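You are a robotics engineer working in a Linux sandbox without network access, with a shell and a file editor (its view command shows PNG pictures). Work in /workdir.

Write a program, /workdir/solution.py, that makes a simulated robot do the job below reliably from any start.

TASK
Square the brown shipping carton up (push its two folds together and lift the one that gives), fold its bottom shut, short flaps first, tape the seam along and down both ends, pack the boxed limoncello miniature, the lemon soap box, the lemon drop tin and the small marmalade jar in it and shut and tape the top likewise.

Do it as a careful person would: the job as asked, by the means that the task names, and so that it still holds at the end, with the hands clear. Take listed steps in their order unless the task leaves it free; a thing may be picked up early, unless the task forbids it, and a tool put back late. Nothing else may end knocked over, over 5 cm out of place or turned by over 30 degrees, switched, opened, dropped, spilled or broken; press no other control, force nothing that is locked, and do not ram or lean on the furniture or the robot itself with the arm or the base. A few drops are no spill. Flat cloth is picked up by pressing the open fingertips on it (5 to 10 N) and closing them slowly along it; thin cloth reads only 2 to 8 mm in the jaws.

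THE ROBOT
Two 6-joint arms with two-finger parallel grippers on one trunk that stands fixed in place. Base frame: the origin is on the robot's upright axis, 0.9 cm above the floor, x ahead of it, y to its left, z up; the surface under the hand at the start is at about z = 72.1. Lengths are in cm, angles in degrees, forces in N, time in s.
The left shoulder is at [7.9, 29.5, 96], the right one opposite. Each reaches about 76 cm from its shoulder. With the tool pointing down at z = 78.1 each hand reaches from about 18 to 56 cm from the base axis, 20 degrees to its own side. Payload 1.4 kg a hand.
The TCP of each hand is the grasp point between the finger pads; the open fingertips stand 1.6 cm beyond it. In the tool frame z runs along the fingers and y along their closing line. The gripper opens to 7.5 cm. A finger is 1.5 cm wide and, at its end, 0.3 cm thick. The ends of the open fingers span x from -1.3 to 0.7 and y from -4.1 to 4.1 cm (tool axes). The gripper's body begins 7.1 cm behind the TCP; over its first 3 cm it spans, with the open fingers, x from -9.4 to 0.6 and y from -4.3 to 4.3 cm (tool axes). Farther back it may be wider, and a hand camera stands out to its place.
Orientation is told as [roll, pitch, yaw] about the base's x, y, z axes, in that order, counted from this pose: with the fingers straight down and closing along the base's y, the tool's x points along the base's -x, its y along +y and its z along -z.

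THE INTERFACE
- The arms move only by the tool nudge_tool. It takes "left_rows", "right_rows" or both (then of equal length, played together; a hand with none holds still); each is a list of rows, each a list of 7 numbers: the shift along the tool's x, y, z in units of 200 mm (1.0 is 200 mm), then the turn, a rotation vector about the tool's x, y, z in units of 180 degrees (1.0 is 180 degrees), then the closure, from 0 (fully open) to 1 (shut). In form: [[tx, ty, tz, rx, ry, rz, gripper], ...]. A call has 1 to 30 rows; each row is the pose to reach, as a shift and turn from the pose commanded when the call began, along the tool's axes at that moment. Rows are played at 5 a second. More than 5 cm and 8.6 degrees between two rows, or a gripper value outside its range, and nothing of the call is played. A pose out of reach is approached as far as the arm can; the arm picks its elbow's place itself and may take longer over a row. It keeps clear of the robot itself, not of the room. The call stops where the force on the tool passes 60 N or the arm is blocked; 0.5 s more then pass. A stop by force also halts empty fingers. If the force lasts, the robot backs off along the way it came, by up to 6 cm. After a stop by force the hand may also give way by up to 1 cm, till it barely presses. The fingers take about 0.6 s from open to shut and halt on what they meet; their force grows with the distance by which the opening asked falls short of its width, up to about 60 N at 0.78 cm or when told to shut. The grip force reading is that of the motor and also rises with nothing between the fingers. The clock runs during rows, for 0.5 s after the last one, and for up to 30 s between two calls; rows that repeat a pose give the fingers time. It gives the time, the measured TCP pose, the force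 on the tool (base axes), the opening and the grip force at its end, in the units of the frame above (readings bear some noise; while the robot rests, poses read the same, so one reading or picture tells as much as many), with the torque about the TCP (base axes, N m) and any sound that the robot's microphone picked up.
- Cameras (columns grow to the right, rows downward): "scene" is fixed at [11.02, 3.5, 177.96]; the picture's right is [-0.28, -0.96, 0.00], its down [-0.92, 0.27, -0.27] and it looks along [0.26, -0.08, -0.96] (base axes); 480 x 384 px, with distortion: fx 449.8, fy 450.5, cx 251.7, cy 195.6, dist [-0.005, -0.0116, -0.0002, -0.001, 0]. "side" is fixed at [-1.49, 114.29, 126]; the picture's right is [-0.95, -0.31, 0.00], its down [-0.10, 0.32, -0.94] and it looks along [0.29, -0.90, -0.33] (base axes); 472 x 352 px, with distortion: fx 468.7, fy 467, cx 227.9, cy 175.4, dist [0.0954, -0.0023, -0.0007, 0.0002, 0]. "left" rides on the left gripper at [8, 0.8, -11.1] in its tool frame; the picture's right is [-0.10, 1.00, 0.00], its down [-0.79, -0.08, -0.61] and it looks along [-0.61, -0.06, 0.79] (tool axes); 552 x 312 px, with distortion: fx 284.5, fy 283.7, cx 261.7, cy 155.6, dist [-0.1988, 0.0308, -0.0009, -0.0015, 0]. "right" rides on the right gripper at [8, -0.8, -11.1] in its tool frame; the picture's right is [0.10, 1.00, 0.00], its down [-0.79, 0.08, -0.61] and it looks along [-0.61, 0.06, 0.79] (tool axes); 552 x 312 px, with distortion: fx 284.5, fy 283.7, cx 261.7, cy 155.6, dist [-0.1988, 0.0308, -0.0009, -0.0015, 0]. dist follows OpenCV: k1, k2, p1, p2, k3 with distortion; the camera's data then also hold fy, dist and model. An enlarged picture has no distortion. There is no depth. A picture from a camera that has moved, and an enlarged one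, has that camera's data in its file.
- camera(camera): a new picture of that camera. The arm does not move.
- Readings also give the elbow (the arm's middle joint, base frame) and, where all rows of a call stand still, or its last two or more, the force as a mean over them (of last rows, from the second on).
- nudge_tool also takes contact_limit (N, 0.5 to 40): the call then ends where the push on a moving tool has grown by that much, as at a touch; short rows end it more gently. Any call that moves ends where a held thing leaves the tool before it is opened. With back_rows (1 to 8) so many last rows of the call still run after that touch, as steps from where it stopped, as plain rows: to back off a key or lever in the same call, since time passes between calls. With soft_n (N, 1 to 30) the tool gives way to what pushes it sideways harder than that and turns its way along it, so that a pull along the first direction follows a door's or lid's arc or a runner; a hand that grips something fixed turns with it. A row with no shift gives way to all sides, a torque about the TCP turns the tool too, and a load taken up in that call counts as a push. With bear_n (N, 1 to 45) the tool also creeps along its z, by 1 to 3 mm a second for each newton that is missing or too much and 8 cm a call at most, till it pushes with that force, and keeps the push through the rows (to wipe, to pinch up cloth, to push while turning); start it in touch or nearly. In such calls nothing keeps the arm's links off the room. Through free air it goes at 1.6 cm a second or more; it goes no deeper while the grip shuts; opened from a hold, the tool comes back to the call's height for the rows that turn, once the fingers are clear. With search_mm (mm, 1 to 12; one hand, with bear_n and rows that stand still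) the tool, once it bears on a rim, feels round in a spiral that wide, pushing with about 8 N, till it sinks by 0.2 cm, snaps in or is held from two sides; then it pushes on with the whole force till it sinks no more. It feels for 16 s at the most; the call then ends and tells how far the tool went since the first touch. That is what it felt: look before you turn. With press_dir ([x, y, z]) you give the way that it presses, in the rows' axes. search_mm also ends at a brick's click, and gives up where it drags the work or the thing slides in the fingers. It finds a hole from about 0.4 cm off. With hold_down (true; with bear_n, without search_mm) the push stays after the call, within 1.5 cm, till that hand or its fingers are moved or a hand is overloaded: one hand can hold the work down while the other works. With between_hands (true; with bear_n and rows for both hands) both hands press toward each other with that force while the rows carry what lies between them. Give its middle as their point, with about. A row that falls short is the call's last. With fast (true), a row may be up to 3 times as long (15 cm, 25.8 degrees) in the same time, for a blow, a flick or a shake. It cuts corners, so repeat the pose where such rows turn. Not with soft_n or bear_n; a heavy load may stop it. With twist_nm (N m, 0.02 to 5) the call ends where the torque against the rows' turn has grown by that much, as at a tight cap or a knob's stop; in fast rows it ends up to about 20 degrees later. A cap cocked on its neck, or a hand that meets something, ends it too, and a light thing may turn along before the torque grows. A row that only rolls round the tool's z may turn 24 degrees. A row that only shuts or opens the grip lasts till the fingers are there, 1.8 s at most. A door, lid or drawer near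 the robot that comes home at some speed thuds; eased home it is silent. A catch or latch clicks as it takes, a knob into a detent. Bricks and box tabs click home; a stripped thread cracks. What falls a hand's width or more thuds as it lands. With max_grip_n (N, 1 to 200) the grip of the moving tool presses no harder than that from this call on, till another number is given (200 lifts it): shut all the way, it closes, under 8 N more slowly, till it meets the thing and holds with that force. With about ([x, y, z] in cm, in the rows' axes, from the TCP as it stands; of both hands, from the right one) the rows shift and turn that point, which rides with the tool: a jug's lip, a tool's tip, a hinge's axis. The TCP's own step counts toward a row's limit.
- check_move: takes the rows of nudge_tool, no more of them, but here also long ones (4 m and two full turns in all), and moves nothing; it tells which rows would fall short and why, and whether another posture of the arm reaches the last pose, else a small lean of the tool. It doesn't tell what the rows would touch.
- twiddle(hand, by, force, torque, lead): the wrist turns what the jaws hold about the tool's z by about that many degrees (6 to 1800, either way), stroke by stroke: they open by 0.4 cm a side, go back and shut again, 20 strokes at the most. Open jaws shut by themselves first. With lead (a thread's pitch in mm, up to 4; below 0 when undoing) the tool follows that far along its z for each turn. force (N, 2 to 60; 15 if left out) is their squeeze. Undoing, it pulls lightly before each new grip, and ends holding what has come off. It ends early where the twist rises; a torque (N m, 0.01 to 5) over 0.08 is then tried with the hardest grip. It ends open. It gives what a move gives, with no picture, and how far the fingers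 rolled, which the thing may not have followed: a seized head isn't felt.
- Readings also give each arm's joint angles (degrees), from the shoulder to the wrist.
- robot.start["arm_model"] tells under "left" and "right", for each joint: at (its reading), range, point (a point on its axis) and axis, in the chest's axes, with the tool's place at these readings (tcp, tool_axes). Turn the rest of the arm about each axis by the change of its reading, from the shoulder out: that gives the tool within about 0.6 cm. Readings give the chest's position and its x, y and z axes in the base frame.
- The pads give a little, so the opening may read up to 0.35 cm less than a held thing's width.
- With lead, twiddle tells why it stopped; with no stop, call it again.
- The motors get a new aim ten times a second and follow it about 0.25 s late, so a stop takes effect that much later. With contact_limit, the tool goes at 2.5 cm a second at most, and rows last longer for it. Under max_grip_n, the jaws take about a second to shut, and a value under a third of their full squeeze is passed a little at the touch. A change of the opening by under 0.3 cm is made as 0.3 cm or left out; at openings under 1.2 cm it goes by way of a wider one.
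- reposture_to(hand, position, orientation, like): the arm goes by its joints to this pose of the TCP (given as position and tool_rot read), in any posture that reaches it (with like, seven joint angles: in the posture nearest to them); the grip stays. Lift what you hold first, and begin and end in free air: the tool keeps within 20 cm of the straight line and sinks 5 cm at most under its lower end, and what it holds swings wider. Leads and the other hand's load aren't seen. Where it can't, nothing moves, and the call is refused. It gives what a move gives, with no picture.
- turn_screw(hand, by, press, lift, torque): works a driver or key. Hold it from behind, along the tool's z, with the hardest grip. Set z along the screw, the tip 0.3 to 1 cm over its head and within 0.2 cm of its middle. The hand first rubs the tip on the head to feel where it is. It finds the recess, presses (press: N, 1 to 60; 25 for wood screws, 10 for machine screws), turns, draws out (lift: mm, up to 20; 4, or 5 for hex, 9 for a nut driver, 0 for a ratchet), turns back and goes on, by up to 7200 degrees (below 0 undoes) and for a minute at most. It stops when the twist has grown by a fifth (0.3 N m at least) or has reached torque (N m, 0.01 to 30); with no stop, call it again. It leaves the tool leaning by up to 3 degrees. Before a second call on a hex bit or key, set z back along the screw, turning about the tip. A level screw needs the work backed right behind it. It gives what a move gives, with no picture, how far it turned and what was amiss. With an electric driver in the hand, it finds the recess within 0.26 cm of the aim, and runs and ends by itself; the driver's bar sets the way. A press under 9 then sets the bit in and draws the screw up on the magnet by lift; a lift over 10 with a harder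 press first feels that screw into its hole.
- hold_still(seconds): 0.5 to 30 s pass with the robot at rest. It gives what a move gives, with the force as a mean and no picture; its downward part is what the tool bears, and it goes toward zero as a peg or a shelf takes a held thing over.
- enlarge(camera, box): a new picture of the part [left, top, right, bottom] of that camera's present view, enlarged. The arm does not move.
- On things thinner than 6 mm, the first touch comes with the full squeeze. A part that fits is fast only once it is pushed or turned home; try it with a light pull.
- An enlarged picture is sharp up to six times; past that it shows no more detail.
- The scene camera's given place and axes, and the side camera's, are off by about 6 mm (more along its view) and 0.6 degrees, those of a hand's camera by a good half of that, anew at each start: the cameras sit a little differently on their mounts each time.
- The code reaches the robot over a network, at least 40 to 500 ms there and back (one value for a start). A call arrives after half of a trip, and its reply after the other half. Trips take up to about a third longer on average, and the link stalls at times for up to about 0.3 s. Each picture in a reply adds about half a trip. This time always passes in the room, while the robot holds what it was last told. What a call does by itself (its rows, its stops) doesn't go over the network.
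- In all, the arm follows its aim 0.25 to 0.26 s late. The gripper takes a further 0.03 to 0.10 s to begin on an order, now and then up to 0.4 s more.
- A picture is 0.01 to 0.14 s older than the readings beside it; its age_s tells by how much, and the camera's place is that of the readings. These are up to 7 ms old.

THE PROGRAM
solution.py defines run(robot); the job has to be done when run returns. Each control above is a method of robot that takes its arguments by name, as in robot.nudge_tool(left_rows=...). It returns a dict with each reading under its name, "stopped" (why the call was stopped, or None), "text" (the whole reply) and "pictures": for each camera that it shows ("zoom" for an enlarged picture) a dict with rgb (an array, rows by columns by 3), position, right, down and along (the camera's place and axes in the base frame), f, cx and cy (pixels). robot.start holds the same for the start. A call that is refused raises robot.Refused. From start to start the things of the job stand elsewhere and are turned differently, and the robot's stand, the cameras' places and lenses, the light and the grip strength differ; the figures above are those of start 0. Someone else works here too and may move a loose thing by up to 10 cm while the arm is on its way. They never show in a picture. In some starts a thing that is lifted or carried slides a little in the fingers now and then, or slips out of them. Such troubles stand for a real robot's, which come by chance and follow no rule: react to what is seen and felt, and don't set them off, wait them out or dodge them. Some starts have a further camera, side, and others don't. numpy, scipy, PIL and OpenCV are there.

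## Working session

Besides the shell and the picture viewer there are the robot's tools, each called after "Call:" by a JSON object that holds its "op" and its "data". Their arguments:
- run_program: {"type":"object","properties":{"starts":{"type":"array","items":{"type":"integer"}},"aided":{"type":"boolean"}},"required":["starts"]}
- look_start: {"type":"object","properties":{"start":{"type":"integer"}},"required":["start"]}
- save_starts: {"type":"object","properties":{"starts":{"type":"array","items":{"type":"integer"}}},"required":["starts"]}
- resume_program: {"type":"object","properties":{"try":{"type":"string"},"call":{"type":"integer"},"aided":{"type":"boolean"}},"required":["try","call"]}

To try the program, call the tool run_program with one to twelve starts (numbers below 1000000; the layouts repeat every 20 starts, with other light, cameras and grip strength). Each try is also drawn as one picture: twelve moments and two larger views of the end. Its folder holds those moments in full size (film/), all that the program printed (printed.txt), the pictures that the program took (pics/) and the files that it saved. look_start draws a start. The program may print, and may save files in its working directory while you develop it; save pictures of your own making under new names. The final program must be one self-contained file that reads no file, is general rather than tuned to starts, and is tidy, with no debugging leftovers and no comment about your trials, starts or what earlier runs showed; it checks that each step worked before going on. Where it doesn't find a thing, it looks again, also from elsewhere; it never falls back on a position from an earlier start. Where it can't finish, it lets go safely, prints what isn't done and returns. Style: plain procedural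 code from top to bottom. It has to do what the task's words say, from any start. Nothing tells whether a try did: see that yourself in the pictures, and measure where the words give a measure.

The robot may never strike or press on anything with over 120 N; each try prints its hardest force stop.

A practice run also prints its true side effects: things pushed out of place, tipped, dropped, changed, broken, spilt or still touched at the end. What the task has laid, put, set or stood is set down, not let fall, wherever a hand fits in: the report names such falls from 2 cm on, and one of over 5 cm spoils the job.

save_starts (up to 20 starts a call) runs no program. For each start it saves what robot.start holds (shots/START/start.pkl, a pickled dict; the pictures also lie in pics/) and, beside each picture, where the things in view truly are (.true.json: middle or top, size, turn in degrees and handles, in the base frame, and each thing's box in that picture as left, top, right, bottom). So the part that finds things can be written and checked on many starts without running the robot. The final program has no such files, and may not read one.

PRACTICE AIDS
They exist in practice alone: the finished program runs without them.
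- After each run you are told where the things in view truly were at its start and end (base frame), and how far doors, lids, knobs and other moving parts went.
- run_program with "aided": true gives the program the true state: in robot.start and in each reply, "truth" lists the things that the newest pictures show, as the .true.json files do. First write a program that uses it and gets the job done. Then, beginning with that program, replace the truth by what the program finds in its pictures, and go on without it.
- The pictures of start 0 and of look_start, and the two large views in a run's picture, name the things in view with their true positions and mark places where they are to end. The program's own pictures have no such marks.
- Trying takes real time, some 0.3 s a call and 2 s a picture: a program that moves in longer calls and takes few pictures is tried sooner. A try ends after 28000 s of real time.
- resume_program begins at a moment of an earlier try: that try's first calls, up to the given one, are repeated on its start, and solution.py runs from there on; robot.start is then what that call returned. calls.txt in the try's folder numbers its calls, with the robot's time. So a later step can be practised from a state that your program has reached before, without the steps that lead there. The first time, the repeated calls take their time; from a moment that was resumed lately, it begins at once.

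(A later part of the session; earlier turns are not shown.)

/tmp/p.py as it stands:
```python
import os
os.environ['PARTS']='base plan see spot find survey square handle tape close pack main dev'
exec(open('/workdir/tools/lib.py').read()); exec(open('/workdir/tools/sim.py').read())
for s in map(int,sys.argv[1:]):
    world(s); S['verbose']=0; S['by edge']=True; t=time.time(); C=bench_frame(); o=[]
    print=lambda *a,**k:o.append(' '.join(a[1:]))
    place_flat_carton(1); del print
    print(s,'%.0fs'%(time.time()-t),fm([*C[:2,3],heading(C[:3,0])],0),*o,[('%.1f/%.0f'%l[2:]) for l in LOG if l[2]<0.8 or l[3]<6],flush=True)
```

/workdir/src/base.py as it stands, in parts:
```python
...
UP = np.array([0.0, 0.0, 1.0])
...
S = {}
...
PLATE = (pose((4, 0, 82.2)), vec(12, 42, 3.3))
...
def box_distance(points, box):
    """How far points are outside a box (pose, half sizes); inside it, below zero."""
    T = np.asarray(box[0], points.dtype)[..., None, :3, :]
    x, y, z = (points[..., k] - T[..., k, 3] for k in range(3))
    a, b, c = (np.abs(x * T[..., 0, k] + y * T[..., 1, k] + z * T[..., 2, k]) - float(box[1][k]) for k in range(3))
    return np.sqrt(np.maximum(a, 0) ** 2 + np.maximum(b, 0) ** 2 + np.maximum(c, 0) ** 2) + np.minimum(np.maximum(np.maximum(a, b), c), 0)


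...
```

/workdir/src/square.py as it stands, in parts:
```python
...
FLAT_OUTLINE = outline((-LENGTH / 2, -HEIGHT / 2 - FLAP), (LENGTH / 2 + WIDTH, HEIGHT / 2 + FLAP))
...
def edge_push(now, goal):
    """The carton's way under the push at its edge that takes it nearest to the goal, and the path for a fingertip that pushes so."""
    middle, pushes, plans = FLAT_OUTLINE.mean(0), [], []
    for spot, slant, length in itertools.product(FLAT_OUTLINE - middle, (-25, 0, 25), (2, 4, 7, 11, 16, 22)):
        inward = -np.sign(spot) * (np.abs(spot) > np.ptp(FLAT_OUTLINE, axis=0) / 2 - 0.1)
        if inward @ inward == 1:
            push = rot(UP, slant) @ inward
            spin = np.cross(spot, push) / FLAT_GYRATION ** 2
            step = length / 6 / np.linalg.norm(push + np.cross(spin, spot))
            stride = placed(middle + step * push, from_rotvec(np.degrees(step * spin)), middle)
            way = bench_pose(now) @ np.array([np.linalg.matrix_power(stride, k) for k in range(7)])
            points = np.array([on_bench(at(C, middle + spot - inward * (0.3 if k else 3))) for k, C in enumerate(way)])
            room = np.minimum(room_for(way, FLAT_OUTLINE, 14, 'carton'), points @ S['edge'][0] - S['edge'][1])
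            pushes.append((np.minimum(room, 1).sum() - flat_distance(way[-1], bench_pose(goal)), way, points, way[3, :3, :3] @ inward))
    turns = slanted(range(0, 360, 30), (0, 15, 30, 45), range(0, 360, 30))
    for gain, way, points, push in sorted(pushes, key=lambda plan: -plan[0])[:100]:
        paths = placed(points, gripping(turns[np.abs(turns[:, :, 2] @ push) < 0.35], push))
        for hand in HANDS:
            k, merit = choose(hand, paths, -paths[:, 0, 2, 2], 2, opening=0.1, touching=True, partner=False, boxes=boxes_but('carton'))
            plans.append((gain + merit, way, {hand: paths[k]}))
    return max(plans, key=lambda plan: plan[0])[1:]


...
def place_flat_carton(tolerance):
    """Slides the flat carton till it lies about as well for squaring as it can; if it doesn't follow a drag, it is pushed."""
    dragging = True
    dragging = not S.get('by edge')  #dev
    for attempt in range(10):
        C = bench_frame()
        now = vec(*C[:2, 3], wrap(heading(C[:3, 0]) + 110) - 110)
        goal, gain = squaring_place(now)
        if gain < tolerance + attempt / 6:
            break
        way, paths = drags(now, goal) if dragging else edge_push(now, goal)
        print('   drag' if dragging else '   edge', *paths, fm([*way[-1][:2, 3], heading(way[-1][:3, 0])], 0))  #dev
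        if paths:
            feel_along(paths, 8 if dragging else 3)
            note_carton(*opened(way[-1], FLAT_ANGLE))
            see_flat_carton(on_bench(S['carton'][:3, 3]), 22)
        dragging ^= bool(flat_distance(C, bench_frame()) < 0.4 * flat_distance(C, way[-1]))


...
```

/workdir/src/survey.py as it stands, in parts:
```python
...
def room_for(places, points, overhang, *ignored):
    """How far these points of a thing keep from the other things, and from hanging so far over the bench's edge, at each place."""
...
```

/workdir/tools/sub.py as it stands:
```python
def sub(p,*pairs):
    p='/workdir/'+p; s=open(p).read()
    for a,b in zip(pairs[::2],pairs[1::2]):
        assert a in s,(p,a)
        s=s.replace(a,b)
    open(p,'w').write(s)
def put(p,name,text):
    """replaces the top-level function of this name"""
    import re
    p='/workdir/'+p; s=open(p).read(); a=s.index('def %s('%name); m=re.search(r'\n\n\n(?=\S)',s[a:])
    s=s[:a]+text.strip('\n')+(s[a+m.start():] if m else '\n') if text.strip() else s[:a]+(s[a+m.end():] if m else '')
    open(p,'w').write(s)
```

```bash
cd /workdir && cat src/plan.py
```

```text
# ---------------------------------------------------------------- the carton's shape

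LENGTH, WIDTH, HEIGHT, BOARD, FLAP = 22.0, 15.0, 10.1, 0.35, 7.55
WALLS = ('front', 'right', 'back', 'left')
ENDS = {'bottom': -1, 'top': 1}


def panels(K, angle=90.0, folds=None):
    """Boxes (pose, half sizes) of walls and flaps. K is the carton's middle: x along the long walls, y to its top."""
    half = WIDTH / 2 * vec(math.cos(math.radians(angle)), 0, math.sin(math.radians(angle)))
    corners = [vec(x * LENGTH / 2, 0, 0) + s * half for x, s in ((-1, -1), (1, -1), (1, 1), (-1, 1))]
    boxes = {}
    for i, wall in enumerate(WALLS):
        a, b = corners[i], corners[(i + 1) % 4]
        span, height = np.linalg.norm(b - a) / 2, HEIGHT / 2 - BOARD * (i % 2)
        W = K @ pose((a + b) / 2, axes(np.cross(b - a, (0, 1, 0)), b - a)) @ pose((0, 0, -BOARD / 2))
        boxes[wall] = (W, vec(span, height, BOARD / 2))
        for end, s in ENDS.items():
            hinge = W @ pose((0, s * height, 0), rot((s, 0, 0), (folds or {}).get((wall, end), 0.0)))
            boxes[wall, end] = (hinge @ pose((0, s * FLAP / 2, 0)), vec(span - BOARD, FLAP / 2, BOARD / 2))
    return boxes


# ---------------------------------------------------------------- keeping clear

def other(hand):
    return HANDS[hand == 'left']


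def clearance(hand, T, opening=None, boxes=None, touching=False, partner=True, handled=()):
    """Room to the joints' ends and distance to all that is known, for a stack of tool poses; fingers may meet handled boxes."""
    room, middles, radii = arm_balls(hand, T, S['gap'][hand] if opening is None else opening, S['held'][hand])
    if boxes is None:
        boxes = [box for thing in S['things'].values() for box in thing]
    middles = np.moveaxis(np.ascontiguousarray(np.moveaxis(middles, -1, 0), np.float32), 0, -1)
    free = middles[..., 2] - float(S['table'])
    for box in boxes:
        free = np.minimum(free, box_distance(middles, box))
    if touching:
        free[..., :PALM] = (free[..., :PALM] - radii[:PALM]) * np.repeat(8 / (1.8 - FINGER[:, 1]), 2) + radii[:PALM]
        free[..., :2] = 9
    for box in handled:
        free[..., PALM:] = np.minimum(free[..., PALM:], box_distance(middles[..., PALM:, :], box) + 1)
    free = np.minimum(free, box_distance(middles, PLATE) - 1.5)
    for place in FEET.values():
        foot = box_distance(middles[..., :-len(ARM_RADII), :], (pose(place - 4 * UP), vec(6, 6, 8)))
        free[..., :-len(ARM_RADII)] = np.minimum(free[..., :-len(ARM_RADII)], foot - 1.5)
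    if partner is not False:
        mate = other(hand)
        _, theirs, sizes = arm_balls(mate, measured(mate) if partner is True else partner, S['gap'][mate], S['held'][mate])
        free = np.minimum(free, (ball_distances(middles, np.float32(theirs)) - sizes).min(-1) - 3)
    return room, (free - radii).min(-1)


def joint_line(hand, a, b, step=3.5, turn_step=8.0):
    """Tool poses along a straight line between two sets of joint angles."""
    T = tool_pose(hand, np.linspace(a, b, 13))
    shift = np.linalg.norm(np.diff(T[:, :3, 3], axis=0), axis=1).max()
    turn = np.linalg.norm(rotvec(T[1:, :3, :3] @ np.swapaxes(T[:-1, :3, :3], 1, 2)), axis=1).max()
    return tool_pose(hand, np.linspace(a, b, 2 + int(12 * max(shift / step, turn / turn_step)))[1:])


def route(hand, start, goal, margin):
    """Tool poses of a clear way between two poses, by up to two stations."""
    ends = np.array([start, goal])
    a, b = solve_arm(hand, ends)[0]
    end_room = clearance(hand, ends)[1] - 0.3

    def clear(p, q):
        T = joint_line(hand, p, q, 2.0, 5.0)
        away = np.linalg.norm(T[:, None, :3, 3] - ends[:, :3, 3], axis=-1)
        return (clearance(hand, T)[1] >= np.minimum(margin, (end_room + 0.2 * away).min(1))).all()

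    def length(*way):
        return sum(np.linalg.norm((p - q) * vec(1, 1, 0.7, 0.4, 0.4, 0.25), axis=-1) for p, q in zip(way, way[1:]))

    way = [a, b]
    if not clear(a, b):
        dice = np.random.default_rng(0)
        stations = a + (b - a) * dice.random((900, 1)) + dice.normal(size=(900, 6)) * dice.uniform(4, 35, (900, 1))
        stations = np.clip(stations, JOINT_RANGE[:, 0] + vec(5, 5, 30, 5, 8, 5), JOINT_RANGE[:, 1] - 8)
        T = tool_pose(hand, stations)
        stations = stations[(clearance(hand, T)[1] > margin) & (np.abs(solve_arm(hand, T)[0] - stations).max(1) < 1)]
        firsts, lasts = [], []
        for q in stations[np.argsort(length(a, stations, b))]:
            first, last = clear(a, q), clear(q, b)
            ways = [[a, q, b]] if first and last else [[a, q, p, b] for p in lasts[:5] if first] + [[a, p, q, b] for p in firsts[:5] if last]
            way = next((w for w in ways if len(w) == 3 or clear(w[1], w[2])), None)
            if way:
                break
            firsts, lasts = firsts + [q] * int(first), lasts + [q] * int(last)
        else:
            if margin < 1:
                raise Failed('no clear way for the %s hand' % hand)
            return route(hand, start, goal, margin - 1.5)
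    return [T for p, q in zip(way, way[1:]) for T in joint_line(hand, p, q)]


def way_out(hand, margin):
    """Tool poses that lead a hand off the nearest things by the steepest way, till it is so far from them."""
    way, dice = [S['aim'][hand]], np.random.default_rng(0)
    while (now := clearance(hand, way[-1])[1]) < margin:
        steps = dice.normal(size=(300, 6))
        T = within_range(hand, solve_arm(hand, way[-1])[0] + steps / np.linalg.norm(steps, axis=1, keepdims=True) * vec(2, 2, 2.5, 3.5, 3.5, 4))
        room, free = clearance(hand, T)
        k = np.argmax(free * (room > 3))
        if room[k] <= 3 or free[k] < now + 0.2:
            break
        way.append(T[k])
    return way


def travel(hand, goal, opening=None, margin=3.0):
    """Takes a hand through free air to a pose."""
    room, free = clearance(hand, goal, opening)
    if room < -15 or free < -1.5:
        raise Failed('the %s hand cannot reach where it should go' % hand)
    before = S['gap'][hand]
    S['gap'][hand] = max(before, opening or 0)
    way = route(hand, S['aim'][hand], goal, margin) + [goal]
    if S['held'][hand] is None:
        play({hand: way}, {hand: before if opening is None else opening})
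    else:
        move(speed=10, turn_speed=24, **{hand: way})


def slanted(azimuths, leans, rolls):
    """All hand rotations with the fingers leaning so far from straight down toward these headings, and so rolled."""
    grid = np.stack(np.meshgrid(azimuths, -np.asarray(leans, float), rolls, indexing='ij'), -1).reshape(-1, 3)
    return Rotation.from_euler('ZYZ', grid, degrees=True).as_matrix() @ FINGERS_DOWN


def placed(points, R, spot=TIP):
    """Tool poses that put a spot of the hand at these points; for a stack of rotations, one row of poses for each."""
    R = R[:, None] if R.ndim == 3 else R
    return pose(np.asarray(points, float) - R @ np.asarray(spot, float), R)


def merits(hand, paths, bonus=0.0, enough=2.5, **settings):
    """How well each of these paths (paths x poses x 4 x 4) keeps clear of things and of the joints' ends."""
    room = solve_arm(hand, paths)[1].min(1)
    able = room > 3
    free = np.full(len(paths), -99.0)
    if able.any():
        free[able] = clearance(hand, paths[able], **settings)[1].min(1)
    least = np.minimum(free, room / 6)
    return np.minimum(least, enough) + 3 * np.minimum(least - 0.5, 0) + 0.05 * np.minimum(free, 6) + 0.01 * np.minimum(room, 30) + bonus


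def choose(hand, paths, bonus=0.0, enough=2.5, **settings):
    """Which of these paths is the best, and its merit."""
    merit = merits(hand, paths, bonus, enough, **settings)
    k = np.argmax(merit)
    dbg_choice(hand, paths[k], settings)  #dev
    return k, merit[k]


def pairs_apart(lefts, rights, opening):
    """The least distance between the two arms, for each of the left paths with each of the right; the fingers may come nearer."""
    (_, ours, radii), (_, theirs, _) = arm_balls('left', lefts, opening), arm_balls('right', rights, opening)
    radii, theirs = np.float32(radii - 0.8 * (np.arange(len(radii)) < PALM)), np.float32(theirs)
    return np.array([(ball_distances(balls, theirs) - (radii + radii[:, None])).reshape(len(rights), -1).min(1) for balls in np.float32(ours)])


def choose_pair(paths, bonus, enough=1.5, **settings):
    """The best two paths to be played together, one of each hand's."""
    best = {}
    for hand in HANDS:
        merit = merits(hand, paths[hand], bonus[hand], enough, partner=False, **settings)
        order = np.argsort(-merit)[:max(1, np.sum(merit > merit.max() - 4))]
        order = order[np.unique(np.geomspace(1, len(order), 70).astype(int) - 1)]
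        best[hand] = paths[hand][order], merit[order]
    free = pairs_apart(best['left'][0], best['right'][0], settings['opening'])
    total = best['left'][1][:, None] + best['right'][1] + np.minimum(free, 5) + 3 * np.minimum(free - 3.5, 0)
    pair = {hand: best[hand][0][k] for hand, k in zip(HANDS, np.unravel_index(total.argmax(), total.shape))}
    for h in HANDS: dbg_choice(h, pair[h], dict(settings, partner=False))  #dev
    if S.get('verbose', 0) > 1: print('   apart %.1f' % arms_apart(*pair.values()).min())  #dev
    return pair
```

```bash
cd /workdir && cat > /tmp/e.py <<'E'
exec(open('tools/sub.py').read())
sub('src/square.py',
"""    for gain, way, points, push in sorted(pushes, key=lambda plan: -plan[0])[:100]:
        paths""",
"""    for gain, way, points, push in sorted(pushes, key=lambda plan: -plan[0]):
        if any(plan[0] > gain + 2.5 for plan in plans):
            break
        paths""",
"room = np.minimum(room_for(way, FLAT_OUTLINE, 14, 'carton'), points @ S['edge'][0] - S['edge'][1])",
"room = np.min([room_for(way, FLAT_OUTLINE, 14, 'carton'), points @ S['edge'][0] - S['edge'][1], box_distance(points + 9 * UP, PLATE) - 5], 0)")
E
python3 /tmp/e.py; sed -i "s/' '.join(a\[1:\])/' '.join(map(str,a[1:]))/" /tmp/p.py; nproc; grep -n "def room_for" -A22 src/survey.py; (for s in 0 12 10 3; do timeout 500 python3 /tmp/p.py $s & done; wait)
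```

```text
2
152:def room_for(places, points, overhang, *ignored):
153-    """How far these points of a thing keep from the other things, and from hanging so far over the bench's edge, at each place."""
154-    points = places[..., None, :3, 3] + points @ np.swapaxes(places[..., :3, :3], -1, -2)
155-    free = points @ S['edge'][0] - S['edge'][1] + overhang
156-    for box in boxes_but(*ignored) + [PLATE]:
157-        free = np.minimum(free, box_distance(points, box))
158-    return free.min(-1)
159-
160-
161-def grid_of(*values):
162-    return np.stack(np.meshgrid(*values, indexing='ij'), -1).reshape(-1, len(values)).astype(float)
163-
164-
165-def bench_pose(place):
166-    """The pose for a place (x, y, yaw) on the bench, or a stack of them."""
167-    place = np.asarray(place, float)
168-    R = Rotation.from_euler('z', place[..., 2:].reshape(-1, 1), degrees=True).as_matrix().reshape(place.shape + (3,))
169-    return pose(place * (1, 1, 0) + S['table'] * UP, R)
0 17s (35 -9 -103) left (44 -16 -110) []
3 22s (37 -18 -74) right (47 -16 -112) right (46 -18 -114) []
10 26s (49 -7 -31) right (48 -0 -79) right (52 -14 -119) right (47 -14 -116) ['0.6/10']
12 37s (25 -28 -126) right (27 -23 -104) right (29 -29 -110) right (32 -24 -104) right (33 -31 -102) right (38 -26 -104) right (44 -30 -108) []
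```

```bash
cd /workdir && cat exp/all.py && cat src/main.py && ls exp | head -50
```

```text
#use base plan see spot find survey square handle tape close pack main dev
whole_job = run
SEE_LEGS = True
def run(robot):
    import sys, contextlib
    with open('log.txt', 'w', buffering=1) as f, contextlib.redirect_stdout(f):
        try: whole_job(robot)
        except Exception as e: print('CRASH', repr(e), whence(e))
    lines = open('log.txt').read().split('\n')
    print('\n'.join(l[:150] for l in lines if l.startswith(('Trouble', 'CRASH', 'Not done', 'The carton'))))
# ---------------------------------------------------------------- the job

def get_ready():
    """Finds all things, and calibrates arms and cameras on the flat carton."""
    see_flat_carton(on_bench((40, -20)), 40, 1)
    survey()
    place_flat_carton(4)
    calibrate()
    survey()
    S['gun home'] = S['poses']['gun']


def let_go(hands=HANDS):
    """Lays back what the hands hold and takes them clear of everything."""
    for hand in hands:
        T = measured(hand)
        away = eased(hand, shifted(T, (0, SIDE[hand], 3)) @ pose((0, 0, -4))) if clearance(hand, T)[1] < 4 else T
        if S['held'][hand] is None:
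            release(hand, gap(hand) + 2, [away])
        else:
            move(speed=6, **{hand: [T, away]})
    park(*(hand for hand in HANDS if S['held'][hand] is None))
    if S['held']['right'] is not None and 'gun' not in S['things']:
        lay_gun()
    elif any(load is not None for load in S['held'].values()):
        set_down(*S['taken'])
    park(*HANDS)


def take_stock():
    """Sees how the carton stands after a step was broken off, and where the gun lies if it has slipped."""
    K = S['carton']
    flaps = [(wall, end) for wall in WALLS for end in ENDS if ENDS[end] * K[2, 1] > 0.9 and S['folds'].get((wall, end), 0) < 75]
    see_carton(spread=2.5, angle_spread=3 if S['folds'] else 30, flaps=flaps)
    if 'gun' not in S['things']:
        see_thing('gun', 30)


STEPS = (('find the things', get_ready), ('square the carton', square_up), ('fold the bottom shut', shut_bottom),
         ('tape the bottom', tape_end, 'bottom'), ('pack the goods', pack_goods), ('fold the top shut', shut_top),
         ('tape the top', tape_end, 'top'), ('put the tape gun back', put_gun_back))


def managed(step, *details):
    """Does a step and tells whether it worked."""
    try:
        step(*details)
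    except (Failed, S['robot'].Refused) as trouble:
        print('Trouble:', trouble)
        print(whence(trouble)); look()  #dev
        return False
    return True


def accomplished(step, *details):
    """Tries a step up to five times, letting go and looking at the carton after each failure."""
    for _ in range(5):
        if managed(step, *details):
            return True
        free = any(managed(let_go, hands) for hands in (HANDS, HANDS[::-1], HANDS))
        if not (free and (step is get_ready or managed(take_stock))):
            break
    return False


def run(robot):
    begin(robot)
    dev_begin(robot, STATE)  #dev
    for k, (_, *step) in enumerate(STEPS):
        if k < S.get('step', 0): continue  #dev
        if not accomplished(*step):
            print('Not done:', ', '.join(name for name, *_ in STEPS[k:]))
            return
        S['step'] = k + 1; checkpoint(str(k + 1))  #dev
    managed(let_go)
    print('The carton is packed, and taped at both ends.')
all.py
c1.py
e1.py
e10.py
e11.py
e12.py
e13.py
e14.py
e15.py
e16.py
e17.py
e18.py
e19.py
e2.py
e3.py
e4.py
e5.py
e6.py
e7.py
e8.py
e9.py
f1.py
f2.py
f3.py
f4.py
g1.py
g2.py
h1.py
h2.py
h3.py
h4.py
p1.py
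p2.py
p3.py
q1.py
q2.py
q3.py
s1.py
s2.py
s3.py
stuck.py
t1.py
t2.py
t3.py
t4.py
```

```bash
cd /workdir && sed 's/^whole_job = run/whole_job = run; STEPS = STEPS[:2]; S["by edge"] = True/' exp/all.py > exp/early.py && grep -n "def begin" -A14 src/base.py && python3 tools/build.py exp/early.py
```

```text
395:def begin(robot):
396-    S.clear()
397-    S['robot'] = robot
398-    note(robot.start)
399-    S['offsets'] = {hand: np.zeros(6) for hand in HANDS}
400-    S['mounts'] = {camera: np.eye(4) for camera in HANDS + ('scene',)}
401-    S['sent'] = {hand: read_pose(hand) for hand in HANDS}
402-    S['aim'] = {hand: measured(hand) for hand in HANDS}
403-    S['gap'] = {hand: FULL_GAP for hand in HANDS}
404-    S['held'] = {hand: None for hand in HANDS}
405-    S.update(things={}, poses={}, sizes={}, folds={}, table=BENCH_HEIGHT, taped=None, slippery=False)
406-
!! DUPLICATE ['STEPS'] MISSING []
```

```bash
cd /workdir && sed -i "s/dragging = not S.get('by edge')  #dev/dragging = not globals().get('BY_EDGE')  #dev/" src/square.py && sed 's/^whole_job = run/whole_job = run; STEPS = STEPS[:2]; BY_EDGE = True/' exp/all.py > exp/early.py && python3 tools/build.py exp/early.py
```

```text
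!! DUPLICATE ['STEPS'] MISSING []
```

Call:
{"op": "run_program", "data": {"starts": [108,112,117,110,103,109], "aided": true}}

```text
start 108: the program ran to its end; ended at 441 s after 180 calls; force stops 0; side effects: none; picture: runs/105_start108/film.png
truly, at the start (base frame, cm): brown shipping carton middle [30.8, -9.9, 72.7], turned -13.0 degrees; boxed limoncello miniature middle [41.7, 19.4, 75.3], turned 72.0 degrees; brown shipping carton inside top [29.7, -14.3, 80.4], turned -13.0 degrees; lemon soap box middle [49.7, 16.3, 74.9], turned 72.0 degrees; lemon drop tin middle [30.0, 19.0, 74.7], turned 69.0 degrees; small marmalade jar middle [33.4, 27.6, 75.6], turned 69.0 degrees; brown shipping carton back wall middle [45.4, -13.3, 73.7], turned to 178.0 degrees (shut 90.0, open 0.0); brown shipping carton back bottom flap middle [43.3, -22.0, 73.7], turned to 0.0 degrees (shut 90.0, open 0.0); brown shipping carton front bottom flap middle [28.7, -18.6, 72.7], turned to 0.0 degrees (shut 90.0, open 0.0); brown shipping carton left wall middle [27.3, -9.1, 73.4], turned to 2.0 degrees (shut 90.0, open 0.0); brown shipping carton left bottom flap middle [25.4, -17.4, 73.4], turned to 0.0 degrees (shut 90.0, open 0.0); brown shipping carton back top flap middle [47.4, -4.7, 73.7], turned to 0.0 degrees (shut 90.0, open 0.0); brown shipping carton front top flap middle [32.8, -1.3, 72.7], turned to 0.0 degrees (shut 90.0, open 0.0); brown shipping carton left top flap middle [29.3, -0.9, 73.4], turned to 0.0 degrees (shut 90.0, open 0.0); brown shipping carton right top flap middle [50.7, -5.9, 73.0], turned to -0.0 degrees (shut 90.0, open 0.0); order board middle [39.8, 20.2, 73.0], turned 69.0 degrees
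truly, at the end (base frame, cm): boxed limoncello miniature middle [41.7, 19.5, 75.3], turned 72.0 degrees; brown shipping carton inside top [42.8, -8.1, 80.4], turned -100.0 degrees; lemon soap box middle [49.7, 16.3, 74.9], turned 72.0 degrees; lemon drop tin middle [30.1, 19.0, 74.7], turned 69.0 degrees; small marmalade jar middle [33.4, 27.6, 75.6], turned 69.0 degrees; brown shipping carton right bottom flap middle [36.8, -18.4, 80.4], turned to 0.0 degrees (shut 90.0, open 0.0)
truly, parts that move: brown shipping carton back wall turns from 90 (shut) to 0 (open) degrees: 178 at the start, 45 to 178 on the way, 90.2 at the end; brown shipping carton back bottom flap turns from 90 (shut) to 0 (open) degrees: 0 at the start, 0 to 0 on the way, 0 at the end; brown shipping carton front bottom flap turns from 90 (shut) to 0 (open) degrees: 0 at the start, 0 to 0.2 on the way, -0 at the end; brown shipping carton left wall turns from 90 (shut) to 0 (open) degrees: 2 at the start, 2 to 135 on the way, 89.8 at the end; brown shipping carton left bottom flap turns from 90 (shut) to 0 (open) degrees: 0 at the start, 0 to 0.4 on the way, 0.3 at the end; brown shipping carton back top flap turns from 90 (shut) to 0 (open) degrees: 0 at the start, 0 to 0.5 on the way, 0.5 at the end; brown shipping carton front top flap turns from 90 (shut) to 0 (open) degrees: 0 at the start, 0 to 0.1 on the way, 0.1 at the end; brown shipping carton left top flap turns from 90 (shut) to 0 (open) degrees: 0 at the start, 0 to 0 on the way, 0 at the end
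The carton is packed, and taped at both ends.

start 112: the program ran to its end; ended at 1021 s after 537 calls; force stops 0; side effects: none; picture: runs/105_start112/film.png
truly, at the start (base frame, cm): brown shipping carton middle [25.0, -27.7, 72.8], turned -126.0 degrees; boxed limoncello miniature middle [42.7, -0.6, 75.3], turned -60.0 degrees; brown shipping carton inside top [21.4, -25.1, 80.5], turned -126.0 degrees; lemon soap box middle [35.2, -4.4, 74.9], turned -60.0 degrees; lemon drop tin middle [49.9, 7.9, 74.9], turned -63.0 degrees; small marmalade jar middle [53.9, 0.1, 75.5], turned -63.0 degrees; terracotta tile middle [41.7, 44.4, 73.1], turned -103.0 degrees; brown shipping carton left top flap middle [34.0, -29.8, 73.5], turned to 0.0 degrees (shut 90.0, open 0.0); brown shipping carton front top flap middle [32.2, -32.8, 72.8], turned to 0.0 degrees (shut 90.0, open 0.0); folded blue t-shirt middle [60.4, 39.1, 77.8], turned -103.0 degrees; brown shipping carton left wall middle [27.1, -24.8, 73.5], turned to 2.0 degrees (shut 90.0, open 0.0); folded blue t-shirt middle [60.4, 38.6, 75.7], turned -102.0 degrees; folded blue t-shirt middle [60.4, 39.2, 73.7], turned -105.0 degrees; brown shipping carton back top flap middle [23.5, -45.0, 73.8], turned to 0.0 degrees (shut 90.0, open 0.0); brown shipping carton left bottom flap middle [20.2, -19.9, 73.5], turned to 0.0 degrees (shut 90.0, open 0.0); brown shipping carton back wall middle [16.3, -39.9, 73.8], turned to 178.0 degrees (shut 90.0, open 0.0)
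truly, at the end (base frame, cm): brown shipping carton middle [43.6, -33.1, 72.8], turned -122.0 degrees; boxed limoncello miniature middle [42.7, -0.6, 75.3], turned -60.0 degrees; brown shipping carton inside top [39.8, -30.8, 80.5], turned -122.0 degrees; lemon soap box middle [35.2, -4.4, 74.9], turned -60.0 degrees; lemon drop tin middle [49.9, 7.9, 74.9], turned -63.0 degrees; small marmalade jar middle [53.9, 0.1, 75.5], turned -63.0 degrees; brown shipping carton back bottom flap middle [35.9, -28.6, 88.2], turned to 0.5 degrees (shut 90.0, open 0.0); brown shipping carton back wall middle [43.5, -33.3, 88.2], turned to 90.7 degrees (shut 90.0, open 0.0); brown shipping carton back top flap middle [51.1, -37.9, 88.2], turned to 0.4 degrees (shut 90.0, open 0.0); brown shipping carton right bottom flap middle [30.4, -38.3, 80.5], turned to -0.1 degrees (shut 90.0, open 0.0); brown shipping carton right wall middle [37.7, -42.7, 80.5], turned to 89.3 degrees (shut 90.0, open 0.0); brown shipping carton right top flap middle [44.9, -47.2, 80.5], turned to -0.0 degrees (shut 90.0, open 0.0)
truly, parts that move: brown shipping carton left top flap turns from 90 (shut) to 0 (open) degrees: 0 at the start, 0 to 0.4 on the way, 0.3 at the end; brown shipping carton front top flap turns from 90 (shut) to 0 (open) degrees: 0 at the start, 0 to 0.1 on the way, 0.1 at the end; brown shipping carton left wall turns from 90 (shut) to 0 (open) degrees: 2 at the start, 2 to 135 on the way, 89.3 at the end; brown shipping carton back top flap turns from 90 (shut) to 0 (open) degrees: 0 at the start, 0 to 0.5 on the way, 0.4 at the end; brown shipping carton left bottom flap turns from 90 (shut) to 0 (open) degrees: 0 at the start, 0 to 5.4 on the way, 1.3 at the end; brown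 shipping carton back wall turns from 90 (shut) to 0 (open) degrees: 178 at the start, 45 to 178 on the way, 90.7 at the end; brown shipping carton front bottom flap turns from 90 (shut) to 0 (open) degrees: 0 at the start, 0 to 0.4 on the way, -0 at the end; brown shipping carton back bottom flap turns from 90 (shut) to 0 (open) degrees: 0 at the start, 0 to 0.5 on the way, 0.5 at the end
Trouble: the left hand cannot reach where it should go
The carton is packed, and taped at both ends.

start 117: the program ran to its end; ended at 545 s after 219 calls; force stops 0; side effects: none; picture: runs/105_start117/film.png
truly, at the start (base frame, cm): brown shipping carton middle [32.2, -7.0, 72.3], turned 14.0 degrees; boxed limoncello miniature middle [29.3, 21.7, 74.9], turned -64.0 degrees; brown shipping carton inside top [33.3, -11.3, 79.9], turned 14.0 degrees; lemon soap box middle [22.0, 18.5, 74.4], turned -64.0 degrees; lemon drop tin middle [36.4, 30.0, 74.4], turned -67.0 degrees; small marmalade jar middle [40.2, 21.2, 74.9], turned -67.0 degrees; brown shipping carton left wall middle [28.8, -7.8, 72.9], turned to 2.0 degrees (shut 90.0, open 0.0); brown shipping carton left top flap middle [26.7, 0.4, 72.9], turned to 0.0 degrees (shut 90.0, open 0.0); brown shipping carton front top flap middle [30.0, 1.6, 72.3], turned to 0.0 degrees (shut 90.0, open 0.0); brown shipping carton left bottom flap middle [30.9, -16.1, 72.9], turned to 0.0 degrees (shut 90.0, open 0.0); brown shipping carton front bottom flap middle [34.4, -15.6, 72.3], turned to 0.0 degrees (shut 90.0, open 0.0); brown shipping carton back wall middle [46.8, -3.3, 73.2], turned to 178.0 degrees (shut 90.0, open 0.0); brown shipping carton back top flap middle [44.6, 5.4, 73.2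], turned to 0.0 degrees (shut 90.0, open 0.0); order board middle [31.0, 22.4, 72.5], turned -67.0 degrees; brown shipping carton back bottom flap middle [49.0, -11.9, 73.2], turned to 0.0 degrees (shut 90.0, open 0.0); brown shipping carton right top flap middle [48.1, 5.8, 72.5], turned to -0.0 degrees (shut 90.0, open 0.0)
truly, at the end (base frame, cm): boxed limoncello miniature middle [29.3, 21.7, 74.9], turned -64.0 degrees; brown shipping carton inside top [40.8, -5.0, 79.9], turned -109.0 degrees; lemon soap box middle [22.0, 18.5, 74.4], turned -64.0 degrees; lemon drop tin middle [36.4, 30.0, 74.4], turned -67.0 degrees; small marmalade jar middle [40.2, 21.2, 74.9], turned -67.0 degrees; brown shipping carton right wall middle [41.3, -17.2, 79.9], turned to 88.7 degrees (shut 90.0, open 0.0)
truly, parts that move: brown shipping carton left wall turns from 90 (shut) to 0 (open) degrees: 2 at the start, 2 to 135 on the way, 88.7 at the end; brown shipping carton left top flap turns from 90 (shut) to 0 (open) degrees: 0 at the start, 0 to 0.4 on the way, 0.4 at the end; brown shipping carton front top flap turns from 90 (shut) to 0 (open) degrees: 0 at the start, 0 to 0.1 on the way, 0.1 at the end; brown shipping carton left bottom flap turns from 90 (shut) to 0 (open) degrees: 0 at the start, 0 to 0.4 on the way, 0.4 at the end; brown shipping carton front bottom flap turns from 90 (shut) to 0 (open) degrees: 0 at the start, 0 to 0.1 on the way, -0 at the end; brown shipping carton back wall turns from 90 (shut) to 0 (open) degrees: 178 at the start, 45 to 178 on the way, 91.3 at the end; brown shipping carton back top flap turns from 90 (shut) to 0 (open) degrees: 0 at the start, 0 to 0.5 on the way, 0.5 at the end; brown shipping carton back bottom flap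 turns from 90 (shut) to 0 (open) degrees: 0 at the start, 0 to 0.6 on the way, 0.5 at the end
The carton is packed, and taped at both ends.

start 110: the program ran to its end; ended at 488 s after 197 calls; force stops 0; side effects: none; picture: runs/105_start110/film.png
truly, at the start (base frame, cm): brown shipping carton middle [49.3, -6.8, 72.6], turned -31.0 degrees; boxed limoncello miniature middle [35.6, 30.7, 75.1], turned -175.0 degrees; brown shipping carton inside top [47.0, -10.6, 80.3], turned -31.0 degrees; lemon soap box middle [35.2, 39.7, 74.7], turned -175.0 degrees; lemon drop tin middle [40.8, 19.7, 74.7], turned -178.0 degrees; small marmalade jar middle [31.2, 19.3, 75.4], turned -178.0 degrees; order board middle [35.7, 28.6, 72.8], turned -178.0 degrees; brown shipping carton left bottom flap middle [41.9, -12.2, 73.2], turned to 0.0 degrees (shut 90.0, open 0.0); brown shipping carton left wall middle [46.3, -4.9, 73.2], turned to 2.0 degrees (shut 90.0, open 0.0); brown shipping carton front bottom flap middle [44.7, -14.3, 72.6], turned to 0.0 degrees (shut 90.0, open 0.0); brown shipping carton left top flap middle [50.8, 2.3, 73.2], turned to 0.0 degrees (shut 90.0, open 0.0); brown shipping carton front top flap middle [54.0, 0.8, 72.6], turned to 0.0 degrees (shut 90.0, open 0.0); brown shipping carton back bottom flap middle [57.5, -22.2, 73.5], turned to 0.0 degrees (shut 90.0, open 0.0); brown shipping carton back wall middle [62.1, -14.6, 73.5], turned to 178.0 degrees (shut 90.0, open 0.0); brown shipping carton back top flap middle [66.8, -7.0, 73.5], turned to 0.0 degrees (shut 90.0, open 0.0)
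truly, at the end (base frame, cm): brown shipping carton middle [48.2, -11.9, 72.6], turned -116.0 degrees; boxed limoncello miniature middle [35.6, 30.7, 75.1], turned -175.0 degrees; brown shipping carton inside top [44.2, -10.0, 80.3], turned -116.0 degrees; lemon soap box middle [35.2, 39.7, 74.7], turned -175.0 degrees; lemon drop tin middle [40.8, 19.7, 74.7], turned -178.0 degrees; small marmalade jar middle [31.2, 19.3, 75.4], turned -178.0 degrees; brown shipping carton right wall middle [43.3, -22.0, 80.3], turned to 89.8 degrees (shut 90.0, open 0.0); brown shipping carton right bottom flap middle [35.6, -18.3, 80.3], turned to -0.0 degrees (shut 90.0, open 0.0)
truly, parts that move: brown shipping carton left bottom flap turns from 90 (shut) to 0 (open) degrees: 0 at the start, 0 to 0 on the way, 0 at the end; brown shipping carton left wall turns from 90 (shut) to 0 (open) degrees: 2 at the start, 2 to 135 on the way, 89.8 at the end; brown shipping carton front bottom flap turns from 90 (shut) to 0 (open) degrees: 0 at the start, 0 to 0.2 on the way, -0 at the end; brown shipping carton left top flap turns from 90 (shut) to 0 (open) degrees: 0 at the start, 0 to 0.1 on the way, 0.1 at the end; brown shipping carton front top flap turns from 90 (shut) to 0 (open) degrees: 0 at the start, 0 to 0.1 on the way, 0.1 at the end; brown shipping carton back bottom flap turns from 90 (shut) to 0 (open) degrees: 0 at the start, 0 to 0.3 on the way, 0.3 at the end; brown shipping carton back wall turns from 90 (shut) to 0 (open) degrees: 178 at the start, 45 to 178 on the way, 90.2 at the end; brown shipping carton back top flap turns from 90 (shut) to 0 (open) degrees: 0 at the start, 0 to 0.5 on the way, 0.5 at the end
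The carton is packed, and taped at both ends.

start 103: the program ran to its end; ended at 443 s after 181 calls; force stops 0; side effects: none; picture: runs/105_start103/film.png
truly, at the start (base frame, cm): brown shipping carton middle [37.4, -17.9, 73.1], turned -74.0 degrees; boxed limoncello miniature middle [49.3, 16.1, 75.5], turned -150.0 degrees; brown shipping carton inside top [33.1, -19.1, 80.7], turned -74.0 degrees; lemon soap box middle [45.3, 24.0, 75.1], turned -150.0 degrees; lemon drop tin middle [58.5, 8.6, 75.2], turned -153.0 degrees; small marmalade jar middle [50.0, 4.2, 75.7], turned -153.0 degrees; brown shipping carton left bottom flap middle [28.2, -16.8, 73.7], turned to 0.0 degrees (shut 90.0, open 0.0); brown shipping carton front bottom flap middle [28.8, -20.3, 73.1], turned to 0.0 degrees (shut 90.0, open 0.0); brown shipping carton left wall middle [36.4, -14.5, 73.7], turned to 2.0 degrees (shut 90.0, open 0.0); brown shipping carton back bottom flap middle [33.0, -34.7, 74.0], turned to 0.0 degrees (shut 90.0, open 0.0); brown shipping carton back wall middle [41.5, -32.3, 74.0], turned to 178.0 degrees (shut 90.0, open 0.0); brown shipping carton left top flap middle [44.6, -12.1, 73.7], turned to 0.0 degrees (shut 90.0, open 0.0); brown shipping carton front top flap middle [45.9, -15.4, 73.1], turned to 0.0 degrees (shut 90.0, open 0.0); brown shipping carton back top flap middle [50.0, -29.8, 74.0], turned to 0.0 degrees (shut 90.0, open 0.0); terracotta tile middle [41.5, 59.3, 73.3], turned -94.0 degrees; folded blue t-shirt middle [60.8, 57.1, 78.0], turned -94.0 degrees
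truly, at the end (base frame, cm): brown shipping carton middle [47.8, -16.7, 73.1], turned -113.0 degrees; boxed limoncello miniature middle [49.3, 16.1, 75.5], turned -150.0 degrees; brown shipping carton inside top [43.7, -14.9, 80.8], turned -113.0 degrees; lemon soap box middle [45.3, 24.0, 75.1], turned -150.0 degrees; lemon drop tin middle [58.5, 8.6, 75.2], turned -153.0 degrees; small marmalade jar middle [50.0, 4.2, 75.7], turned -153.0 degrees; brown shipping carton back bottom flap middle [39.5, -13.5, 88.4], turned to 0.0 degrees (shut 90.0, open 0.0); brown shipping carton right bottom flap middle [35.5, -23.7, 80.7], turned to -0.0 degrees (shut 90.0, open 0.0); brown shipping carton back wall middle [47.7, -17.0, 88.4], turned to 91.2 degrees (shut 90.0, open 0.0); brown shipping carton right wall middle [43.3, -27.1, 80.8], turned to 88.8 degrees (shut 90.0, open 0.0)
truly, parts that move: brown shipping carton left bottom flap turns from 90 (shut) to 0 (open) degrees: 0 at the start, 0 to 0.4 on the way, 0.4 at the end; brown shipping carton front bottom flap turns from 90 (shut) to 0 (open) degrees: 0 at the start, 0 to 0.1 on the way, -0 at the end; brown shipping carton left wall turns from 90 (shut) to 0 (open) degrees: 2 at the start, 2 to 135 on the way, 88.8 at the end; brown shipping carton back bottom flap turns from 90 (shut) to 0 (open) degrees: 0 at the start, 0 to 0 on the way, 0 at the end; brown shipping carton back wall turns from 90 (shut) to 0 (open) degrees: 178 at the start, 45 to 178 on the way, 91.2 at the end; brown shipping carton left top flap turns from 90 (shut) to 0 (open) degrees: 0 at the start, 0 to 0 on the way, 0 at the end; brown shipping carton front top flap turns from 90 (shut) to 0 (open) degrees: 0 at the start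, 0 to 0.4 on the way, 0.3 at the end; brown shipping carton back top flap turns from 90 (shut) to 0 (open) degrees: 0 at the start, 0 to 0.5 on the way, 0.5 at the end
The carton is packed, and taped at both ends.

start 109: the program ran to its end; ended at 608 s after 248 calls; force stops 0; side effects: none; picture: runs/105_start109/film.png
truly, at the start (base frame, cm): boxed limoncello miniature middle [40.3, 16.9, 74.7], turned -107.0 degrees; brown shipping carton inside top [27.4, -15.9, 79.9], turned -11.0 degrees; lemon soap box middle [31.9, 20.0, 74.3], turned -107.0 degrees; lemon drop tin middle [52.3, 17.7, 74.4], turned -110.0 degrees; small marmalade jar middle [48.9, 8.5, 75.0], turned -110.0 degrees; brown shipping carton back bottom flap middle [41.3, -23.2, 73.1], turned to 0.0 degrees (shut 90.0, open 0.0); brown shipping carton back wall middle [43.0, -14.5, 73.1], turned to 178.0 degrees (shut 90.0, open 0.0); brown shipping carton front bottom flap middle [26.6, -20.3, 72.2], turned to 0.0 degrees (shut 90.0, open 0.0); brown shipping carton left bottom flap middle [23.2, -19.2, 72.9], turned to 0.0 degrees (shut 90.0, open 0.0); brown shipping carton left wall middle [24.9, -10.9, 72.9], turned to 2.0 degrees (shut 90.0, open 0.0); brown shipping carton back top flap middle [44.7, -5.8, 73.1], turned to 0.0 degrees (shut 90.0, open 0.0); brown shipping carton front top flap middle [30.0, -2.9, 72.2], turned to 0.0 degrees (shut 90.0, open 0.0); brown shipping carton left top flap middle [26.5, -2.6, 72.9], turned to 0.0 degrees (shut 90.0, open 0.0); brown shipping carton right top flap middle [48.1, -6.8, 72.5], turned to -0.0 degrees (shut 90.0, open 0.0); order board middle [42.2, 16.2, 72.4], turned -110.0 degrees; blue tape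 gun middle [34.3, -49.9, 74.9], turned 20.0 degrees
truly, at the end (base frame, cm): brown shipping carton middle [48.6, 5.6, 73.0], turned -63.0 degrees; boxed limoncello miniature middle [34.7, 20.7, 74.7], turned -105.0 degrees; brown shipping carton inside top [44.7, 3.5, 80.7], turned -63.0 degrees; lemon soap box middle [29.8, 20.7, 74.3], turned -109.0 degrees; lemon drop tin middle [45.8, 23.7, 74.4], turned -115.0 degrees; small marmalade jar middle [40.2, 20.8, 75.0], turned -111.0 degrees
truly, parts that move: brown shipping carton back bottom flap turns from 90 (shut) to 0 (open) degrees: 0 at the start, -3.9 to 10.7 on the way, 7.9 at the end; brown shipping carton back wall turns from 90 (shut) to 0 (open) degrees: 178 at the start, 45 to 178 on the way, 91.4 at the end; brown shipping carton front bottom flap turns from 90 (shut) to 0 (open) degrees: 0 at the start, -5.7 to 5.7 on the way, -0.1 at the end; brown shipping carton left bottom flap turns from 90 (shut) to 0 (open) degrees: 0 at the start, -4.6 to 13.2 on the way, -1.5 at the end; brown shipping carton left wall turns from 90 (shut) to 0 (open) degrees: 2 at the start, 2 to 135 on the way, 88.6 at the end; brown shipping carton back top flap turns from 90 (shut) to 0 (open) degrees: 0 at the start, 0 to 0.6 on the way, 0.5 at the end; brown shipping carton front top flap turns from 90 (shut) to 0 (open) degrees: 0 at the start, -1.2 to 1.3 on the way, 0.9 at the end; brown shipping carton left top flap turns from 90 (shut) to 0 (open) degrees: 0 at the start, -0.3 to 0.4 on the way, 0.1 at the end
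The carton is packed, and taped at both ends.
```

```bash
cd /workdir; for s in 108 112 117 110 103 109; do echo "== $s"; grep -v "^   *hand\|^ *seen" runs/105_start$s/log.txt | cut -c1-150 | grep -i "edge\|drag\|flat\|Trouble\|carton" | head -30; done
```

```text
== 108
   edge right (33 -12 -65)
   edge left (45 -8 -104)
   edge right (46 -10 -105)
The carton is packed, and taped at both ends.
== 112
   edge right (26 -23 -101)
   edge right (28 -30 -114)
   edge right (25 -26 -99)
   edge right (27 -30 -114)
   edge right (25 -25 -94)
   edge right (27 -29 -114)
   edge right (25 -25 -100)
   edge right (27 -31 -113)
   edge right (26 -25 -97)
   edge right (27 -28 -109)
   edge right (24 -32 -118)
   edge right (27 -27 -108)
   edge right (26 -33 -122)
   edge right (27 -28 -112)
   edge right (29 -26 -114)
   edge right (28 -32 -123)
   edge right (31 -28 -115)
   edge right (30 -32 -119)
   edge right (32 -29 -117)
   edge right (36 -35 -135)
Trouble: the left hand cannot reach where it should go
   edge right (41 -32 -124)
   edge right (41 -34 -123)
   edge right (42 -34 -121)
The carton is packed, and taped at both ends.
== 117
   edge right (32 -10 -35)
   edge left (44 -8 -100)
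   drag left right (40 -7 -95)
   drag left right (43 -7 -110)
The carton is packed, and taped at both ends.
== 110
   edge right (48 -0 -80)
   edge left (50 -10 -82)
   edge right (45 -11 -123)
   seek flat carton scene 0.45 (40.3 -17.0 72.3) -118 0.0 9
   seek flat carton right 0.53 (41.3 -16.7 72.3) -118 0.0 9
   edge right (45 -14 -121)
The carton is packed, and taped at both ends.
== 103
   edge right (47 -16 -112)
   edge right (46 -17 -115)
   edge right (46 -18 -117)
The carton is packed, and taped at both ends.
== 109
   edge right (31 -13 -63)
   edge right (40 -13 -102)
   edge right (44 -13 -109)
   edge right (44 -12 -104)
The carton is packed, and taped at both ends.
```

View /workdir/runs/105_start109/film.png

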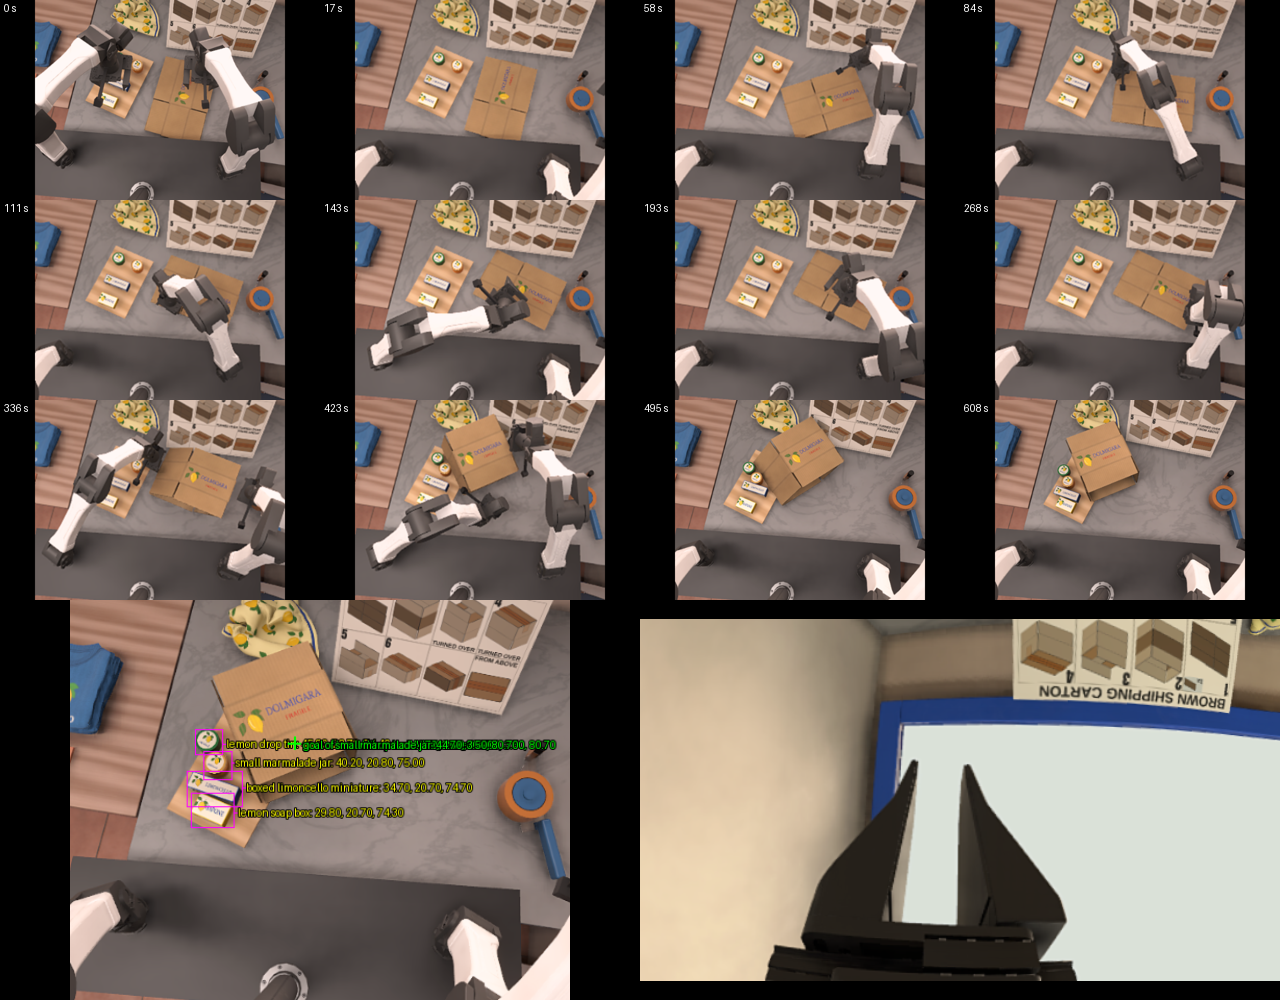

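```bash
cd /workdir && cut -c1-170 runs/105_start109/log.txt; grep -n "" runs/105_start109/calls.txt | sed -n '165,200p' | cut -c1-120; cat tools/lg4.py
```

```text
   squaring place (44 -12 -104) 4.1 room 1.9; now (28 -11 -11) -63.8
   edge right (31 -13 -63)
   squaring place (44 -12 -104) 4.1 room 1.9; now (32 -8 -68) -31.6
   edge right (40 -13 -102)
   squaring place (44 -12 -104) 4.1 room 1.9; now (37 -11 -99) -3.2
   edge right (44 -13 -109)
   squaring place (44 -12 -104) 4.1 room 1.9; now (45 -14 -114) 1.0
   calibrated on 19 of 19 tips 4 cost 43 table 71.43
   calibrated on 19 of 19 tips 4 cost 42 table 71.44
CHECKPOINT 1 call 122 clock 253.5
   squaring place (44 -12 -104) 3.8 room 1.9; now (44 -13 -113) 1.7
   edge right (44 -12 -104)
   squaring place (44 -12 -104) 3.8 room 1.9; now (44 -12 -109) 2.9
[165] push_folds: (43 -17 -108) a39  sh0.79 | a38 
[176] overbend: (46 -14 -104) a31  sh0.61 | a31 
   check every row is in reach
[193] overbend: (50 -8 -88) a43  sh0.53 WIDE21 | a43 bb=9 rb=-4
[209] overbend: (51 0 -52) a42  sh0.44 WIDE45 | a44 bb=10 rb=-5
[225] overbend: (49 6 -62) a83  sh0.56 | a84 bb=9
[241] overbend: (48 6 -62) a89  sh0.60 | a89 bb=8
CHECKPOINT 2 call 242 clock 602.1
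The carton is packed, and taped at both ends.
165:165 348.9 s enlarge
166:166 356.4 s nudge_tool
167:167 362.1 s nudge_tool
168:168 365.7 s nudge_tool
169:169 372.3 s nudge_tool
170:170 373.8 s nudge_tool
171:171 376.6 s nudge_tool
172:172 380.6 s nudge_tool
173:173 381.6 s nudge_tool
174:174 394.0 s nudge_tool
175:175 397.0 s nudge_tool
176:176 397.1 s enlarge
177:177 406.7 s nudge_tool
178:178 407.5 s nudge_tool
179:179 412.4 s nudge_tool
180:180 416.2 s nudge_tool
181:181 416.3 s check_move
182:182 422.9 s nudge_tool
183:183 422.9 s check_move
184:184 424.5 s nudge_tool
185:185 424.6 s check_move
186:186 427.5 s nudge_tool
187:187 430.9 s nudge_tool
188:188 432.1 s nudge_tool
189:189 444.6 s nudge_tool
190:190 447.8 s nudge_tool
191:191 447.8 s enlarge
192:192 448.3 s camera
193:193 448.4 s enlarge
194:194 458.9 s nudge_tool
195:195 463.5 s nudge_tool
196:196 467.4 s nudge_tool
197:197 467.5 s check_move
198:198 474.1 s nudge_tool
199:199 474.2 s check_move
200:200 475.7 s nudge_tool
"""lg4.py RUN FROM TO [hand]: TCP measured / aim in the base frame"""
exec(open('/workdir/tools/lib.py').read())
d='/workdir/runs/'+sys.argv[1]; a0,b0=int(sys.argv[2]),int(sys.argv[3]); h=(sys.argv[4:]or['right'])[0]
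sight(max(f for f in glob.glob(d+'/sight_*') if int(f[-8:-4])<a0))
print('table %.1f'%S['table'], 'gun home', fm(S['gun home'][:3,3]), heading(S['gun home'][:3,0]))
for n,r,a in pickle.load(open(d+'/log.pkl','rb')):
    if a0<=n<=b0:
        S['reading']=r; M=measured(h)
        print(n,fm(M[:3,3]),'err',fm(M[:3,3]-a[h][:3,3]),fm(rotvec(M[:3,:3]@a[h][:3,:3].T),0),'z',fm(M[:3,2],2),'y %.0f'%heading(M[:3,1]),'F',fm(force(h),0),'%.2f/%.0f'%(gap(h),grip_force(h)),fm(solve_arm(h,M)[0],0),r.get('heard') or '')
```

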